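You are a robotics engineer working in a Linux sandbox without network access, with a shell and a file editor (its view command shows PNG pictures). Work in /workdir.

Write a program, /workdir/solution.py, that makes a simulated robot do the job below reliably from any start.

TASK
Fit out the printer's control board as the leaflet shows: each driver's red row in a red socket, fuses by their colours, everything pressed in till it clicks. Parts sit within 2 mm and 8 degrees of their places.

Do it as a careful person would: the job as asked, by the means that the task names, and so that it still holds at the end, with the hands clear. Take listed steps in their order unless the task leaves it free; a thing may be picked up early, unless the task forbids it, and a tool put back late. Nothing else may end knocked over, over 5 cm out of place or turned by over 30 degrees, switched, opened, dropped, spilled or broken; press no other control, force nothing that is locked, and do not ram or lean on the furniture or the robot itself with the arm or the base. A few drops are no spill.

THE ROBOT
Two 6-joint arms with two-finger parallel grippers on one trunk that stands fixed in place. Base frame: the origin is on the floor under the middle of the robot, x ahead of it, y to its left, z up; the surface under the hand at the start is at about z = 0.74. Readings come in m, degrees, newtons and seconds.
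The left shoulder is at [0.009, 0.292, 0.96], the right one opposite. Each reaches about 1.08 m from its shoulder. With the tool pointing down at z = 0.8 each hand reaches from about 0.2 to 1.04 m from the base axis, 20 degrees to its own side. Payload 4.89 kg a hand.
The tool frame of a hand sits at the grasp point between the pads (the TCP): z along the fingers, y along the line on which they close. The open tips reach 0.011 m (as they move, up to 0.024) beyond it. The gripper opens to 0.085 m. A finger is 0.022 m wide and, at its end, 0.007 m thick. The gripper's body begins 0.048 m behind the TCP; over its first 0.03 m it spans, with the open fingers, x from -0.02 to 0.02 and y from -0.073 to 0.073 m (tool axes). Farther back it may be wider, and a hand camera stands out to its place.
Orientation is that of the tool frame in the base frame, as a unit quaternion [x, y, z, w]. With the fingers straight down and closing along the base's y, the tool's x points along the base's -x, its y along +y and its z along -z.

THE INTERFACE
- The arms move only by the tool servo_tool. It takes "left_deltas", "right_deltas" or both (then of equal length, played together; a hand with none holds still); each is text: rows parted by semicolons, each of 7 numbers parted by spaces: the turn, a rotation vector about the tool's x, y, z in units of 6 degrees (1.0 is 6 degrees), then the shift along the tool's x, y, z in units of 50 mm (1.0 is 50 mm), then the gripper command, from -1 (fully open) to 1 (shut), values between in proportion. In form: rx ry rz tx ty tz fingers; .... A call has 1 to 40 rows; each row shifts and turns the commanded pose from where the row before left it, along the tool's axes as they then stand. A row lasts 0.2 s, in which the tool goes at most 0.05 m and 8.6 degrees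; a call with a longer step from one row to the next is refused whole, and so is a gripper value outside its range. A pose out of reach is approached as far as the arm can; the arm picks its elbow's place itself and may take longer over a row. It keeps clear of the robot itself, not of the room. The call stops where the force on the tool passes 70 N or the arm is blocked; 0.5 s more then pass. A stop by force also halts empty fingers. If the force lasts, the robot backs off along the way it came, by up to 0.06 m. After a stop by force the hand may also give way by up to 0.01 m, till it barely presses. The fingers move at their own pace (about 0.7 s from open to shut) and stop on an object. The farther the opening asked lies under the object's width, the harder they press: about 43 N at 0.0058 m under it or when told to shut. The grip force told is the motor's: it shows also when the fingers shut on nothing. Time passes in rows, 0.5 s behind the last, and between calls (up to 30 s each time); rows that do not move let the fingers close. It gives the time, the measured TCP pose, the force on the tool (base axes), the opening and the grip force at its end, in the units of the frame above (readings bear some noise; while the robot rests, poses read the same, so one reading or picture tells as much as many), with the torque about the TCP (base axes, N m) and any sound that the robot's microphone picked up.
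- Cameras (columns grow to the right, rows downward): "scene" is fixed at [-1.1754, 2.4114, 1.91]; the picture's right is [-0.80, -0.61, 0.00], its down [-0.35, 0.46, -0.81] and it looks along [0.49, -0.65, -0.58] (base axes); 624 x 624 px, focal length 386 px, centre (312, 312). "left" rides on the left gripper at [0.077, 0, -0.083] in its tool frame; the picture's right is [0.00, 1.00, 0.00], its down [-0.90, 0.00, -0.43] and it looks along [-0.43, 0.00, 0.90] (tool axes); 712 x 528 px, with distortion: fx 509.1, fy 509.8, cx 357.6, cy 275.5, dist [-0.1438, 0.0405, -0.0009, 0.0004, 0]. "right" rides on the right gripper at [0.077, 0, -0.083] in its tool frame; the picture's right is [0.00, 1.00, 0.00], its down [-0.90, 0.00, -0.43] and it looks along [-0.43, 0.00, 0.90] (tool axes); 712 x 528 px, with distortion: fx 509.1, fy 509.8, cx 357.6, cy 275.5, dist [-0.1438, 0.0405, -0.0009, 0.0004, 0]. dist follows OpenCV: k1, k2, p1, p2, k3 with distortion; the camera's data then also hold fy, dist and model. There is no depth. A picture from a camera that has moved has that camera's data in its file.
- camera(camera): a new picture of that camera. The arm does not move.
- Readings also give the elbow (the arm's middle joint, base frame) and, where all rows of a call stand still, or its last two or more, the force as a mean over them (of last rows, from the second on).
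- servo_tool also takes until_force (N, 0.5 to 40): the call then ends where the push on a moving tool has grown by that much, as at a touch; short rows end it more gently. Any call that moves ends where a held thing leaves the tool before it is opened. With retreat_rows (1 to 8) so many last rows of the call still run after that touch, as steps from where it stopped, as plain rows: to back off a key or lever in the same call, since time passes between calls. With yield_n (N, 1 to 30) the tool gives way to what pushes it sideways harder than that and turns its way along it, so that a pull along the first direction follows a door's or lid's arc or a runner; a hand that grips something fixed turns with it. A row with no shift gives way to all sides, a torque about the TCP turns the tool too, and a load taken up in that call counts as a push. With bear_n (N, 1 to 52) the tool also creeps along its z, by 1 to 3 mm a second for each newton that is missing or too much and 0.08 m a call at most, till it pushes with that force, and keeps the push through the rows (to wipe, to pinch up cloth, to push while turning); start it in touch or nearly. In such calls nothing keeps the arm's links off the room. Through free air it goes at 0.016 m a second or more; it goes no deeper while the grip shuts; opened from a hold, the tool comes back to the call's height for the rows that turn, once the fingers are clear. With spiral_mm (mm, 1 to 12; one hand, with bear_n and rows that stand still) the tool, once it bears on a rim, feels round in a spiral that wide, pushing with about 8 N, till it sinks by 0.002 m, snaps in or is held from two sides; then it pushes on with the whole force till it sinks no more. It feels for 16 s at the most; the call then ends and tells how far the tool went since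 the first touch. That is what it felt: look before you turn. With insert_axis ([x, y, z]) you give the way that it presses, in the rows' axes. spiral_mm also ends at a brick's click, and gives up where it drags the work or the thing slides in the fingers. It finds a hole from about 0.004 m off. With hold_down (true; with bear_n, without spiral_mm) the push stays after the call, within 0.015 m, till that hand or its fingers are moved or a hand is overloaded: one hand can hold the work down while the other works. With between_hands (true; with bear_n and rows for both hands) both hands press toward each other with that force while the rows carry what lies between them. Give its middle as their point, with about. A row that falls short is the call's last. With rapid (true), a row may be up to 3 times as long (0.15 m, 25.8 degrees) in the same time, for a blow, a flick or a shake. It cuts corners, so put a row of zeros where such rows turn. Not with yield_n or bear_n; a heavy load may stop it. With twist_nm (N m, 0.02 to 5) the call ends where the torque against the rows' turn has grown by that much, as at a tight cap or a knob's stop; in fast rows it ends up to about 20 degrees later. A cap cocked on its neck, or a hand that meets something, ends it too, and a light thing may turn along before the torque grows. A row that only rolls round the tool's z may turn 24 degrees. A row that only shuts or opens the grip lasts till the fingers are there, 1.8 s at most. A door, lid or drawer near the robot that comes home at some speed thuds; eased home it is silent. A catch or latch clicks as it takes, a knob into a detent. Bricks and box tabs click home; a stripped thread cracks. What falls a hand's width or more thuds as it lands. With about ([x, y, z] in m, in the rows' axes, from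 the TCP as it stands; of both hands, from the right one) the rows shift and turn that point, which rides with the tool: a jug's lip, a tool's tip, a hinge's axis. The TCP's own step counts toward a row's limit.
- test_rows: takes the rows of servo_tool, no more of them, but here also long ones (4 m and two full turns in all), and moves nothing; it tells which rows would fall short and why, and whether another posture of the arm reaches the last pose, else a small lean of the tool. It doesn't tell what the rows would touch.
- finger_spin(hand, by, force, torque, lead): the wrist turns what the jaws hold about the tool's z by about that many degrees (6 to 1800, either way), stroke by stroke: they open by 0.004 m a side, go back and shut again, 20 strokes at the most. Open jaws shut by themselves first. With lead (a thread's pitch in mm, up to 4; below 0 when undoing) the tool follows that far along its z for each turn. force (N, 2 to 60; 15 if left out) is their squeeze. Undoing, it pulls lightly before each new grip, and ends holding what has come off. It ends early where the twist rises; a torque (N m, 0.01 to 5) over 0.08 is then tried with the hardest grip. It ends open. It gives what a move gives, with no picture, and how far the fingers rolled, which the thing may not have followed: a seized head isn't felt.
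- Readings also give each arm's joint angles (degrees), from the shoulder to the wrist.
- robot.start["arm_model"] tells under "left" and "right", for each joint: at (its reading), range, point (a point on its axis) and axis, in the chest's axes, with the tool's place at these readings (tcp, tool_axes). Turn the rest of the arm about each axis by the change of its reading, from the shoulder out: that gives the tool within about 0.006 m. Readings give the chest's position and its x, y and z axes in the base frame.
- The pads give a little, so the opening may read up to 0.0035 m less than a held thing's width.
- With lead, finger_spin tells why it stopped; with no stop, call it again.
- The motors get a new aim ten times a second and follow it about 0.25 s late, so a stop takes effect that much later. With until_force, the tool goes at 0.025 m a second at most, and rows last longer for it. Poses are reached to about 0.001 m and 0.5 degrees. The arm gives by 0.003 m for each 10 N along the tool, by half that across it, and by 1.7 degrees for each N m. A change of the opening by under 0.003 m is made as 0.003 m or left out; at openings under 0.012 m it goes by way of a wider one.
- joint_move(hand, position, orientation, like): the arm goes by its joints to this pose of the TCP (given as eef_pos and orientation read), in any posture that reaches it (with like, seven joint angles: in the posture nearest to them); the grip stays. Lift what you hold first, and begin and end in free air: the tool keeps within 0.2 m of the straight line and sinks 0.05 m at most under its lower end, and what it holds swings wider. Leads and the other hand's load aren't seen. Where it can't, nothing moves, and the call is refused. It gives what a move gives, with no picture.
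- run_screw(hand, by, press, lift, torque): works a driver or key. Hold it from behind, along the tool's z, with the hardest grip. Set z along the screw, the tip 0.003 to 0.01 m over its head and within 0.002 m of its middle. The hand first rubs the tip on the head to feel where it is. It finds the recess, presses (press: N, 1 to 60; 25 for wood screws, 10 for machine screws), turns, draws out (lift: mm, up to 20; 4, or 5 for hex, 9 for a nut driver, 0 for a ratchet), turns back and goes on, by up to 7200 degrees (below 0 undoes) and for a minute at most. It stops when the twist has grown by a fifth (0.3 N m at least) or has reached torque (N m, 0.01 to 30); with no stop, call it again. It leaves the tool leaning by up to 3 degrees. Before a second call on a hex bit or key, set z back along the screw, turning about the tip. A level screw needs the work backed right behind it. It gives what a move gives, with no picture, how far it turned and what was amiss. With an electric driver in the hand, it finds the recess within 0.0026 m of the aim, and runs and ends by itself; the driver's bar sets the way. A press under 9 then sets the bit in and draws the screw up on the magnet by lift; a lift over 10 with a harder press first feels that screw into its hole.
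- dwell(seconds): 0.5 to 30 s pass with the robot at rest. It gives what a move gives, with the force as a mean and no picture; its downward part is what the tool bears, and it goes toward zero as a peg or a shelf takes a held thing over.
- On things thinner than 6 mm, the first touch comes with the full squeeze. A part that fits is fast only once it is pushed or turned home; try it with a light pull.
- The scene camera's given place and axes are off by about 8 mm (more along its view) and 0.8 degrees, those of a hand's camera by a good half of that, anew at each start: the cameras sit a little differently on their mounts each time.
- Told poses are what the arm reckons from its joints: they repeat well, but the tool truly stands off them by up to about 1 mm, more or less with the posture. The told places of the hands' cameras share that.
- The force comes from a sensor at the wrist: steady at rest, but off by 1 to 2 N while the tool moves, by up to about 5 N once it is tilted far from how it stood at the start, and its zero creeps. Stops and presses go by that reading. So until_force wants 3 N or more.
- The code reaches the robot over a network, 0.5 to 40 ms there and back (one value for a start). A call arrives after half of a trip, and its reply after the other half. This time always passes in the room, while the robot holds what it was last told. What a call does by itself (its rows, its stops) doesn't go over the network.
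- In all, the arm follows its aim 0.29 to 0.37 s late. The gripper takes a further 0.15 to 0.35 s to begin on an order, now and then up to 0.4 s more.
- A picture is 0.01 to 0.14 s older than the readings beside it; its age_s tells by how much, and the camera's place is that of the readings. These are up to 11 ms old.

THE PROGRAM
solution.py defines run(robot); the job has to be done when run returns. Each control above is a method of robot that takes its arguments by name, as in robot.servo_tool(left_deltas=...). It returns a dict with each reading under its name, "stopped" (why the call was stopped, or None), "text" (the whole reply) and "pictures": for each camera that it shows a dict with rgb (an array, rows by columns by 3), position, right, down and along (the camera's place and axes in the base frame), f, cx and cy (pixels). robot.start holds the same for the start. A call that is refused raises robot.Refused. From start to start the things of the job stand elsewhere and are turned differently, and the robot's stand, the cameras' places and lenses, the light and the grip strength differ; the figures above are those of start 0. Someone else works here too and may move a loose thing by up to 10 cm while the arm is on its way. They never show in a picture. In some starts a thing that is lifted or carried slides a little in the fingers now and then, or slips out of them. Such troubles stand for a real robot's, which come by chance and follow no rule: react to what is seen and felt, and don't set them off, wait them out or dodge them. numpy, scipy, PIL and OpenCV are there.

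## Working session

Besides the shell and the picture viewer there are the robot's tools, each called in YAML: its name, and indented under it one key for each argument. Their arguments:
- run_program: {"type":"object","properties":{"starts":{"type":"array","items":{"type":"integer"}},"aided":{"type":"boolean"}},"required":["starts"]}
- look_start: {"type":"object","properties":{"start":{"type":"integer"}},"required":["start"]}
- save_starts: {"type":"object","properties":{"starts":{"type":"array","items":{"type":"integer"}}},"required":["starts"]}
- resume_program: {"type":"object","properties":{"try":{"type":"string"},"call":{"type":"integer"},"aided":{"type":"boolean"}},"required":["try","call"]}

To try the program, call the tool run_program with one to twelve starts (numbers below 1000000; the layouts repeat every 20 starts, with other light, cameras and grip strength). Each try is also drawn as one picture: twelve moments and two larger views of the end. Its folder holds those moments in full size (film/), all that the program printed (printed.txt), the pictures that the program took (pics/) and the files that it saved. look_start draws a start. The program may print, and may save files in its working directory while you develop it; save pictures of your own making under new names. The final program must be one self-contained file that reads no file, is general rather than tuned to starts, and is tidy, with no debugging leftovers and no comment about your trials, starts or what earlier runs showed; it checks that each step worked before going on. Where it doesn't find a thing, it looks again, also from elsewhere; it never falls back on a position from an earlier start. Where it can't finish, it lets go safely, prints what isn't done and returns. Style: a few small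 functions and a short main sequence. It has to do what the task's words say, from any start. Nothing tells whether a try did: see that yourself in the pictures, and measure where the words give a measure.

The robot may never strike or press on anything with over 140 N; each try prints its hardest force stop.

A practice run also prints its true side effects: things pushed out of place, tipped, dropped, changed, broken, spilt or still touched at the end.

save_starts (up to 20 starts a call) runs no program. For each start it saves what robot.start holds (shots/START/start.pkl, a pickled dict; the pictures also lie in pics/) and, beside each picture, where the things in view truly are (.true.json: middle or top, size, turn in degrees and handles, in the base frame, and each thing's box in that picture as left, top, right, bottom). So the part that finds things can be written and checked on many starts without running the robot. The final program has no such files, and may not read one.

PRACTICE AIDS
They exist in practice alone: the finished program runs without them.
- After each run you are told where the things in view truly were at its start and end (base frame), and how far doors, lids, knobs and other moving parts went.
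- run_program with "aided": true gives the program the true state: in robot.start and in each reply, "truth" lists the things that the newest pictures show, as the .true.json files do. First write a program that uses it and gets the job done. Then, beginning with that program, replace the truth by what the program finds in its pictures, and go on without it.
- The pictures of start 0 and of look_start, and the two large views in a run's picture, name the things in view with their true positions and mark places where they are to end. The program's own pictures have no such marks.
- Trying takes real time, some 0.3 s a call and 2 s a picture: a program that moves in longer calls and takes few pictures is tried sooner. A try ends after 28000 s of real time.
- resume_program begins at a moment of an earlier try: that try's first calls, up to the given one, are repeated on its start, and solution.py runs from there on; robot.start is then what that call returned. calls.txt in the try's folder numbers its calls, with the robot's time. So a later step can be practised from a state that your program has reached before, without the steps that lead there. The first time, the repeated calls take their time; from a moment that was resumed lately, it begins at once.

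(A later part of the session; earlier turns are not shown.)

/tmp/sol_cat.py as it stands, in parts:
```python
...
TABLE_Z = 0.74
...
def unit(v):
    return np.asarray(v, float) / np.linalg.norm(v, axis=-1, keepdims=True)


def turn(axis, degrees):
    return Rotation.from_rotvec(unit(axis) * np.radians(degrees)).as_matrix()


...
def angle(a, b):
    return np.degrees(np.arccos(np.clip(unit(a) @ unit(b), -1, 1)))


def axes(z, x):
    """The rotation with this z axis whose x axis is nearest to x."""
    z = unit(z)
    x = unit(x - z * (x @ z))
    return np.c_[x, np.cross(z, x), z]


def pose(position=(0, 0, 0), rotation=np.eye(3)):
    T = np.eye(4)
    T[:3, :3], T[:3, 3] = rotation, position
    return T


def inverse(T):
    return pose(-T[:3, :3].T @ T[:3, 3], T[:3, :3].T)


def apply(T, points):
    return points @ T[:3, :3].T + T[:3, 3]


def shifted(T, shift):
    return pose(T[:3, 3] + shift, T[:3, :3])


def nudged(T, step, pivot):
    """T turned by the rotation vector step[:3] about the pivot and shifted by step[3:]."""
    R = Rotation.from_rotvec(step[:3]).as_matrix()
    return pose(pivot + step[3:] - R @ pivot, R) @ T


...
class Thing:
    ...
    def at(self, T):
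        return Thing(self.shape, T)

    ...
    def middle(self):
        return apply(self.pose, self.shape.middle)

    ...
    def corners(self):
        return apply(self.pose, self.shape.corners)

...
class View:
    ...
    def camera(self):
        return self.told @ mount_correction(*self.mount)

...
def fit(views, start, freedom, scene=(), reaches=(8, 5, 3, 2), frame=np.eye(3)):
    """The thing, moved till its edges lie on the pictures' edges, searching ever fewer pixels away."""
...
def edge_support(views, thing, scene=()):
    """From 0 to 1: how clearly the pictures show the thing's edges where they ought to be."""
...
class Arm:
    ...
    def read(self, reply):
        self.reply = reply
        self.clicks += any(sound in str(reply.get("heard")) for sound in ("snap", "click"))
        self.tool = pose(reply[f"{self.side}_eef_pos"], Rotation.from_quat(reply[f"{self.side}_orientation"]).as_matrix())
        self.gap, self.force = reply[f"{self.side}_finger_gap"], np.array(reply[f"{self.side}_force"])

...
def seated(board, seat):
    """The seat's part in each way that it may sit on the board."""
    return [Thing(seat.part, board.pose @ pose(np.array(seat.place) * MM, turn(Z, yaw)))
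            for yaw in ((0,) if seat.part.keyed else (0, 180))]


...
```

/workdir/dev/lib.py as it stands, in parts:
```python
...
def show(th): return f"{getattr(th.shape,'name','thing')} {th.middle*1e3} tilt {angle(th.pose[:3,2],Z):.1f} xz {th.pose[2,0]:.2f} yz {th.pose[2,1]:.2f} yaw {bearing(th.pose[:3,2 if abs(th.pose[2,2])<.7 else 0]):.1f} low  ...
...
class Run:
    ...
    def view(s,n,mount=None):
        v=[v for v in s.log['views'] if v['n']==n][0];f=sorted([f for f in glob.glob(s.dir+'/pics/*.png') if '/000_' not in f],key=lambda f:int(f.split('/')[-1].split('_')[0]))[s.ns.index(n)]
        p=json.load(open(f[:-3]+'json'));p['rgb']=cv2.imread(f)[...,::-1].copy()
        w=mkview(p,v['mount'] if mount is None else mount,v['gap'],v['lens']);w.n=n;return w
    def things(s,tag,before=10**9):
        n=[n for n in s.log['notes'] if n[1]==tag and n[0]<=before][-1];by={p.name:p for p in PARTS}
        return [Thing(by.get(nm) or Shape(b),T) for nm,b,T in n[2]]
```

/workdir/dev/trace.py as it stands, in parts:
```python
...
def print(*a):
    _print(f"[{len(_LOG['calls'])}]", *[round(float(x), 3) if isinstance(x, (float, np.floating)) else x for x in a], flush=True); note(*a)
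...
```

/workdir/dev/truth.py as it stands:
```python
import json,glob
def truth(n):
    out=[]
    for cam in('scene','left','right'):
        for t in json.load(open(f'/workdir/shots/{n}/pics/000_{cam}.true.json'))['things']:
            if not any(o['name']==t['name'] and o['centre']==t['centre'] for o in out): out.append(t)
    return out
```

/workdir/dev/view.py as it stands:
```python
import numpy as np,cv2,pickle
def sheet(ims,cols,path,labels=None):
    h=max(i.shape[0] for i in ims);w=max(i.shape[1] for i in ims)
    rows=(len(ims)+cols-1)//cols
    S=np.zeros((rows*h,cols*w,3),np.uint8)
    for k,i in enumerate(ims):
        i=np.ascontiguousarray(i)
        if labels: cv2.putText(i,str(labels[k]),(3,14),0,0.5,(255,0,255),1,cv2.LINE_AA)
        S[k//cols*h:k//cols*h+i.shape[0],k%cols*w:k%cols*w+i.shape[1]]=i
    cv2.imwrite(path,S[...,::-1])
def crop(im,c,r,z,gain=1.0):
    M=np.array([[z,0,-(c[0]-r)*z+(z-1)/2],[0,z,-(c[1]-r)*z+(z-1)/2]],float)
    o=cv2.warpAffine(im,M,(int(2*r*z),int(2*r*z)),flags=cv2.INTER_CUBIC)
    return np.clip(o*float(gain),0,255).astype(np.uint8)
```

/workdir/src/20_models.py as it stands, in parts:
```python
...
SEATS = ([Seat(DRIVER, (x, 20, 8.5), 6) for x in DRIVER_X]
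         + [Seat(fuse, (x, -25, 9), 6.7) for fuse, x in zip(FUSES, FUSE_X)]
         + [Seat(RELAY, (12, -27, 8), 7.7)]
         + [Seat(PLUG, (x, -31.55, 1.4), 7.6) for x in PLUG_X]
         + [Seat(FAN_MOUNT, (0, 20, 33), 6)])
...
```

View /workdir/v/a.png

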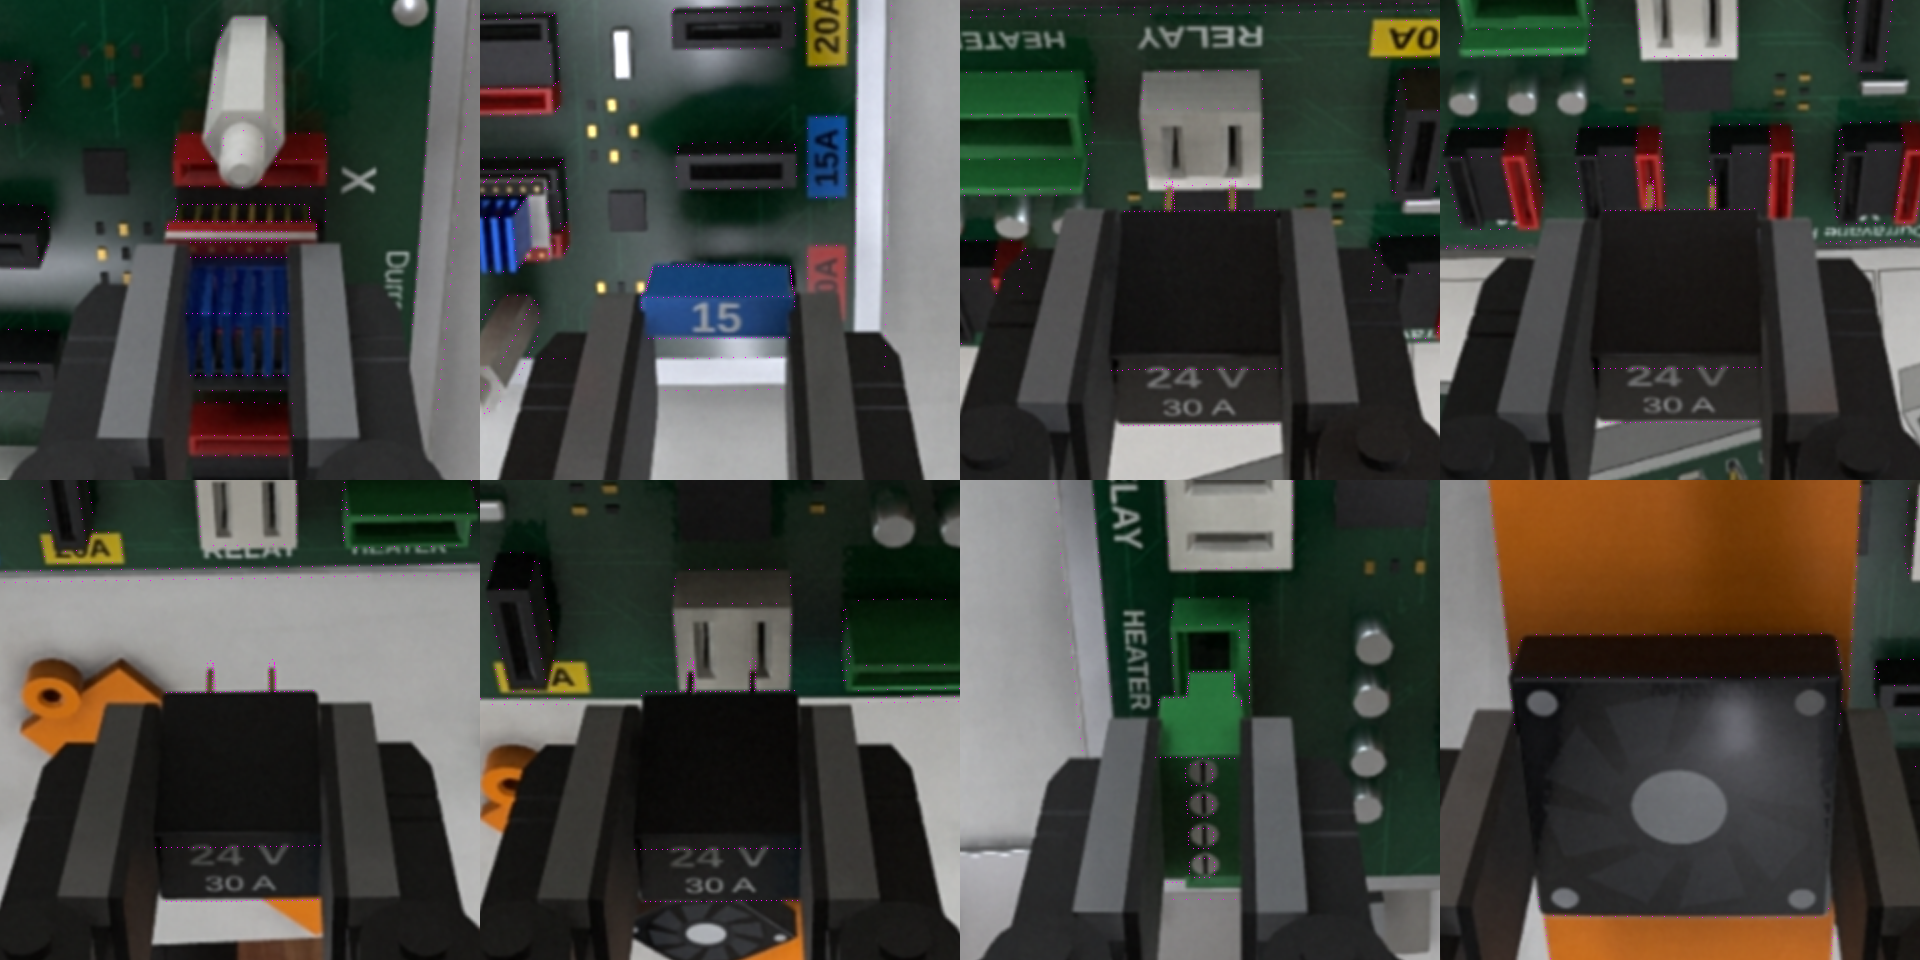

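```bash
cd /workdir; cat > dev/inhand.py <<'E'
exec(open('dev/lib.py').read())
import re
def tool_at(R,n,side='right'):
    while side+'_eef_pos' not in R.calls[n-1][2]: n-=1
    r=R.calls[n-1][2]; return pose(r[side+'_eef_pos'],Rotation.from_quat(r[side+'_orientation']).as_matrix())
def carries(R):
    out=[];cur=None
    for l in open(R.dir+'/notes.txt'):
        m=re.match(r'\[(\d+)\] (\w+)',l)
        if not m: continue
        n,tag=int(m[1]),m[2]
        if tag=='inspect': cur=dict(inspect=n,sights=[],touches=[]); out.append(cur)
        elif tag=='closed': cur['closed']=n
        elif tag=='sight': cur['sights'].append(n)
        elif tag=='touch': cur['touches'].append((n,l))
    return [c for c in out if c['touches']]
def settle(th):
    part=th.shape; up=th.pose[2,:3]
    rest=min(part.rests+[pose(rotation=turn(Z,0))@r@pose(rotation=turn(Z,180)) for r in part.rests],key=lambda r:angle(r[2,:3],up))
    u=th.pose[:3,:3]@rest[2,:3]; ax=np.cross(u,Z)
    T=nudged(th.pose,np.r_[ax,0,0,0],th.middle); t=th.at(T)
    return t.at(shifted(T,(TABLE_Z-t.corners[:,2].min())*Z))
E
cat > /tmp/a.py <<'E'
exec(open('dev/inhand.py').read())
R=Run('016_start0')
for c in carries(R):
    th=R.things('inspect',c['inspect'])[0]; views=[R.view(k) for k in [m for m in R.ns if m<=c['inspect']][-2:]]
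    free=fit(views,settle(th),(.3,.3,5,2,2,1),(),(5,3,2)); 
    tool=tool_at(R,c['closed']); part=th.shape
    seat=[s for s in SEATS if s.part is part][0]
    print(part.name,c['inspect'],show(free)[-60:])
    th=free
    prior=th.at(inverse(tool)@th.pose); 
    n,l=c['touches'][0]; s=[k for k in c['sights'] if k<n][-1]; v=R.view(s); board=R.things('sight',s)[1]; Tt=tool_at(R,n)
    def rel(h):
        best=None
        for g in seated(board,seat):
            d=inverse(g.pose)@Tt@h.pose; r=Rotation.from_matrix(d[:3,:3]).as_rotvec(degrees=True)
            if best is None or np.linalg.norm(r)<np.linalg.norm(best[1]): best=(apply(d,part.low[:,2].min()*Z)*1e3-part.low[:,2].min()*1e3*Z,r)
        return best
    print('   prior',*np.round(rel(prior),1),'y',round(prior.middle[1]*1e3,1),' truth tilt',l.split(',')[-1].strip()[:-2])
    prior=prior.at(shifted(prior.pose,-prior.middle[1]*Y))
    for fr in ((0.7,4,0.7,1.5,.3,1.5),(0.2,0.2,0.2,.3,.3,.1)):
        ray=unit(apply(v.tool,prior.middle)-v.camera[:3,3]); F=axes(ray,v.tool[:3,0])
        h=fit([v],prior.at(v.tool@prior.pose),fr,[board],(8,5,3,2),F); sup=edge_support([v],h,[board]); h=h.at(inverse(v.tool)@h.pose)
        print('   fit  ',*np.round(rel(h),1),round(sup,2),np.round((h.middle-prior.middle)*1e3@(v.tool[:3,:3].T@F),1))
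E
python3 /tmp/a.py
```

```text
driver 63 63.371 752.011] tilt 0.2 xz -0.00 yz -0.00 yaw 178.4 low 0.5
   prior [1.  0.1 0.6] [0.2 0.6 0.6] y 0.1  truth tilt 1
   fit   [0.1 0.2 0.2] [0.4 0.2 0.3] 0.61 [ 1.1  0.2 -0.3]
   fit   [ 0.2  0.2 -0. ] [0.3 0.6 0.5] 0.6 [ 1.1  0.2 -0. ]
blue fuse 302 5.01  742.32 ] tilt 88.1 xz -1.00 yz 0.00 yaw 178.7 low -0.2
   prior [-0.3  1.2  4. ] [ 0.3 -1.9  0.2] y -0.1  truth tilt [320] touch [0.78 0.61 6.77] [ 0.03 -0.07 -0.04] [-0.7  0.2  0.5] 18.9 None 
   fit   [-0.1  0.8  3.9] [ 0.2 -0.6 -0.1] 0.79 [ 0.3  0.2 -0. ]
   fit   [0.2 0.8 3.8] [ 0.3 -1.7  0.2] 0.65 [0.5 0.2 0. ]
blue fuse 459 .941 742.886] tilt 88.0 xz -1.00 yz -0.00 yaw -155.4 low 0.4
   prior [-1.  -0.4  3.6] [ 0.  -1.8  0.4] y 0.1  truth tilt 1
   fit   [-0.6 -0.4  3.4] [-0.1 -1.   0.2] 0.68 [ 0.5  0.2 -0.1]
   fit   [-0.5 -0.4  3.4] [-0.  -1.7  0.3] 0.63 [0.6 0.2 0. ]
blue fuse 530 .876 742.782] tilt 88.0 xz -1.00 yz -0.00 yaw -155.6 low 0.3
   prior [-1.   0.4  4.3] [-0.1 -3.1 -0.2] y -0.5  truth tilt 3
   fit   [-1.2 -0.3  3.7] [-0.2 -0.7  0.1] 0.7 [0.4 0.2 0.5]
   fit   [-0.4 -0.3  4. ] [-0.1 -3.  -0.2] 0.7 [0.7 0.2 0. ]
blue fuse 603 .526 743.033] tilt 88.0 xz -1.00 yz -0.00 yaw -156.1 low 0.5
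   prior [-1.7 -0.   3.9] [ 0.2 -1.8  0.5] y 0.3  truth tilt 2
   fit   [-0.9  0.1  3.5] [-0.  -1.   0.1] 0.67 [1.  0.2 0. ]
   fit   [-0.8  0.1  3.5] [ 0.2 -1.6  0.4] 0.62 [1.  0.2 0. ]
relay 667 16.966 747.759] tilt 89.9 xz 0.00 yz 1.00 yaw 179.0 low -0.0
   prior [ 0.7 -2.   6.2] [-6.3  0.3 -0.4] y 0.8  truth tilt 6
   fit   [-0.3 -2.9  5.4] [-7.   0.4 -0.5] 0.76 [ 0.3 -0.1  1. ]
   fit   [-0.3 -1.8  5.8] [-6.4  0.3 -0.5] 0.68 [ 0.5 -0.1  0. ]
relay 738 118.208 747.796] tilt 90.1 xz 0.00 yz 1.00 yaw 178.1 low 0.0
   prior [-0.9 -2.2  6.4] [-6.3 -0.3 -0.4] y -0.8  truth tilt 7
   fit   [-0.3 -3.2  5.6] [-7.2  0.  -0.3] 0.76 [ 0.4 -0.1  1.1]
   fit   [-0.3 -2.   6. ] [-6.5 -0.2 -0.3] 0.69 [ 0.5 -0.1  0. ]
relay 809 119.086 747.916] tilt 90.1 xz 0.01 yz 1.00 yaw 177.6 low 0.1
   prior [ 1.1 -0.7  6.2] [ 0.2 -0.5 -1. ] y 0.2  truth tilt 0
   fit   [ 0.5 -1.3  5.3] [-0.8  0.3 -0.5] 0.88 [ 0.5 -0.1  0.8]
   fit   [ 0.5 -0.4  5.7] [ 0.  -0.3 -0.9] 0.76 [ 0.6 -0.2  0. ]
relay 881 119.286 748.032] tilt 90.1 xz 0.00 yz 1.00 yaw 176.1 low 0.2
   prior [ 1.5 -1.8  6.4] [-6.  -0.  -0.6] y 1.5  truth tilt 6
   fit   [-0.2 -2.8  5.5] [-6.9  0.2 -0.4] 0.74 [ 0.4 -0.1  1.1]
   fit   [-0.2 -1.6  6. ] [-6.2 -0.  -0.6] 0.69 [ 0.5 -0.2  0. ]
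relay 950 20.089 747.631] tilt 90.0 xz 0.00 yz 1.00 yaw 175.3 low -0.1
   prior [-0.1 -1.8  5.7] [-5.6  0.2 -0.2] y -0.3  truth tilt 6
   fit   [-0.  -2.8  5.2] [-6.6  0.3 -0.1] 0.78 [ 0.1 -0.1  0.9]
   fit   [-0.  -1.8  5.5] [-5.7  0.2 -0.2] 0.71 [ 0.2 -0.2  0. ]
relay 1017 119.358 748.013] tilt 90.1 xz 0.00 yz 1.00 yaw 175.9 low 0.2
   prior [ 0.8 -2.3  6.5] [-6.1  0.2  0.3] y 0.5  truth tilt 6
   fit   [ 0.2 -3.4  5.8] [-6.7  0.1  0.3] 0.73 [ 0.1 -0.   1.1]
   fit   [ 0.2 -2.3  6.3] [-6.2  0.2  0.3] 0.68 [ 0.2 -0.   0. ]
plug 1126 483.906  751.276] tilt 0.0 xz 0.00 yz -0.00 yaw 88.4 low 0.2
   prior [ 1.7 -1.1  5. ] [-3.3 -0.3 -1.3] y -0.4  truth tilt 2
   fit   [ 1.1 -0.7  4.5] [-2.4 -0.4 -1.1] 0.8 [ 0.8 -0.2  0. ]
   fit   [ 1.1 -0.9  4.6] [-3.1 -0.3 -1.3] 0.74 [ 0.8 -0.2  0. ]
plug 1230 278.875  750.841] tilt 0.2 xz 0.00 yz 0.00 yaw -1.6 low -0.2
   prior [ 1.3 -0.7  4.4] [-1.8  0.3 -0.8] y -1.3  truth tilt 3
   fit   [ 1.5 -0.   4.4] [-2.3  0.2 -0.2] 0.82 [-0.1 -0.5  0.2]
   fit   [1.4 0.  4.5] [-1.9  0.2 -0.7] 0.78 [-0.1 -0.6  0. ]
plug 1302 278.293  751.734] tilt 0.1 xz -0.00 yz 0.00 yaw -1.4 low 0.7
   prior [0.6 0.2 5.5] [-1.5  0.1 -0.1] y -0.4  truth tilt 2
   fit   [0.7 0.4 4.9] [-1.7 -0.3 -0. ] 0.77 [ 0.3 -0.2  0.4]
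   fit   [0.4 0.4 5.3] [-1.6  0.  -0.1] 0.76 [ 0.3 -0.2  0. ]
plug 1388 -275.259  750.617] tilt 0.2 xz 0.00 yz 0.00 yaw 0.2 low -0.5
   prior [0.7 0.3 4.3] [-3.8 -0.5  1.4] y 1.3  truth tilt 1
   fit   [ 1.1 -0.7  4. ] [-2.1 -0.3  0.2] 0.68 [-0.1 -0.   0.6]
   fit   [ 0.8 -1.3  4.5] [-3.7 -0.5  1.2] 0.56 [-0.1 -0.3  0. ]
fan mount 1430 63.976  747.646] tilt 0.3 xz -0.00 yz -0.01 yaw 34.2 low 0.0
   prior [0.2 0.8 0.1] [-0.8 -0.2  0.5] y 0.9  truth tilt 1
   fit   [-0.6  0.1  0.4] [-0.2  0.1  0. ] 0.68 [ 0.4  0.1 -0.7]
   fit   [-0.2  0.1 -0. ] [-0.7 -0.   0. ] 0.63 [ 0.4  0.1 -0.1]
```

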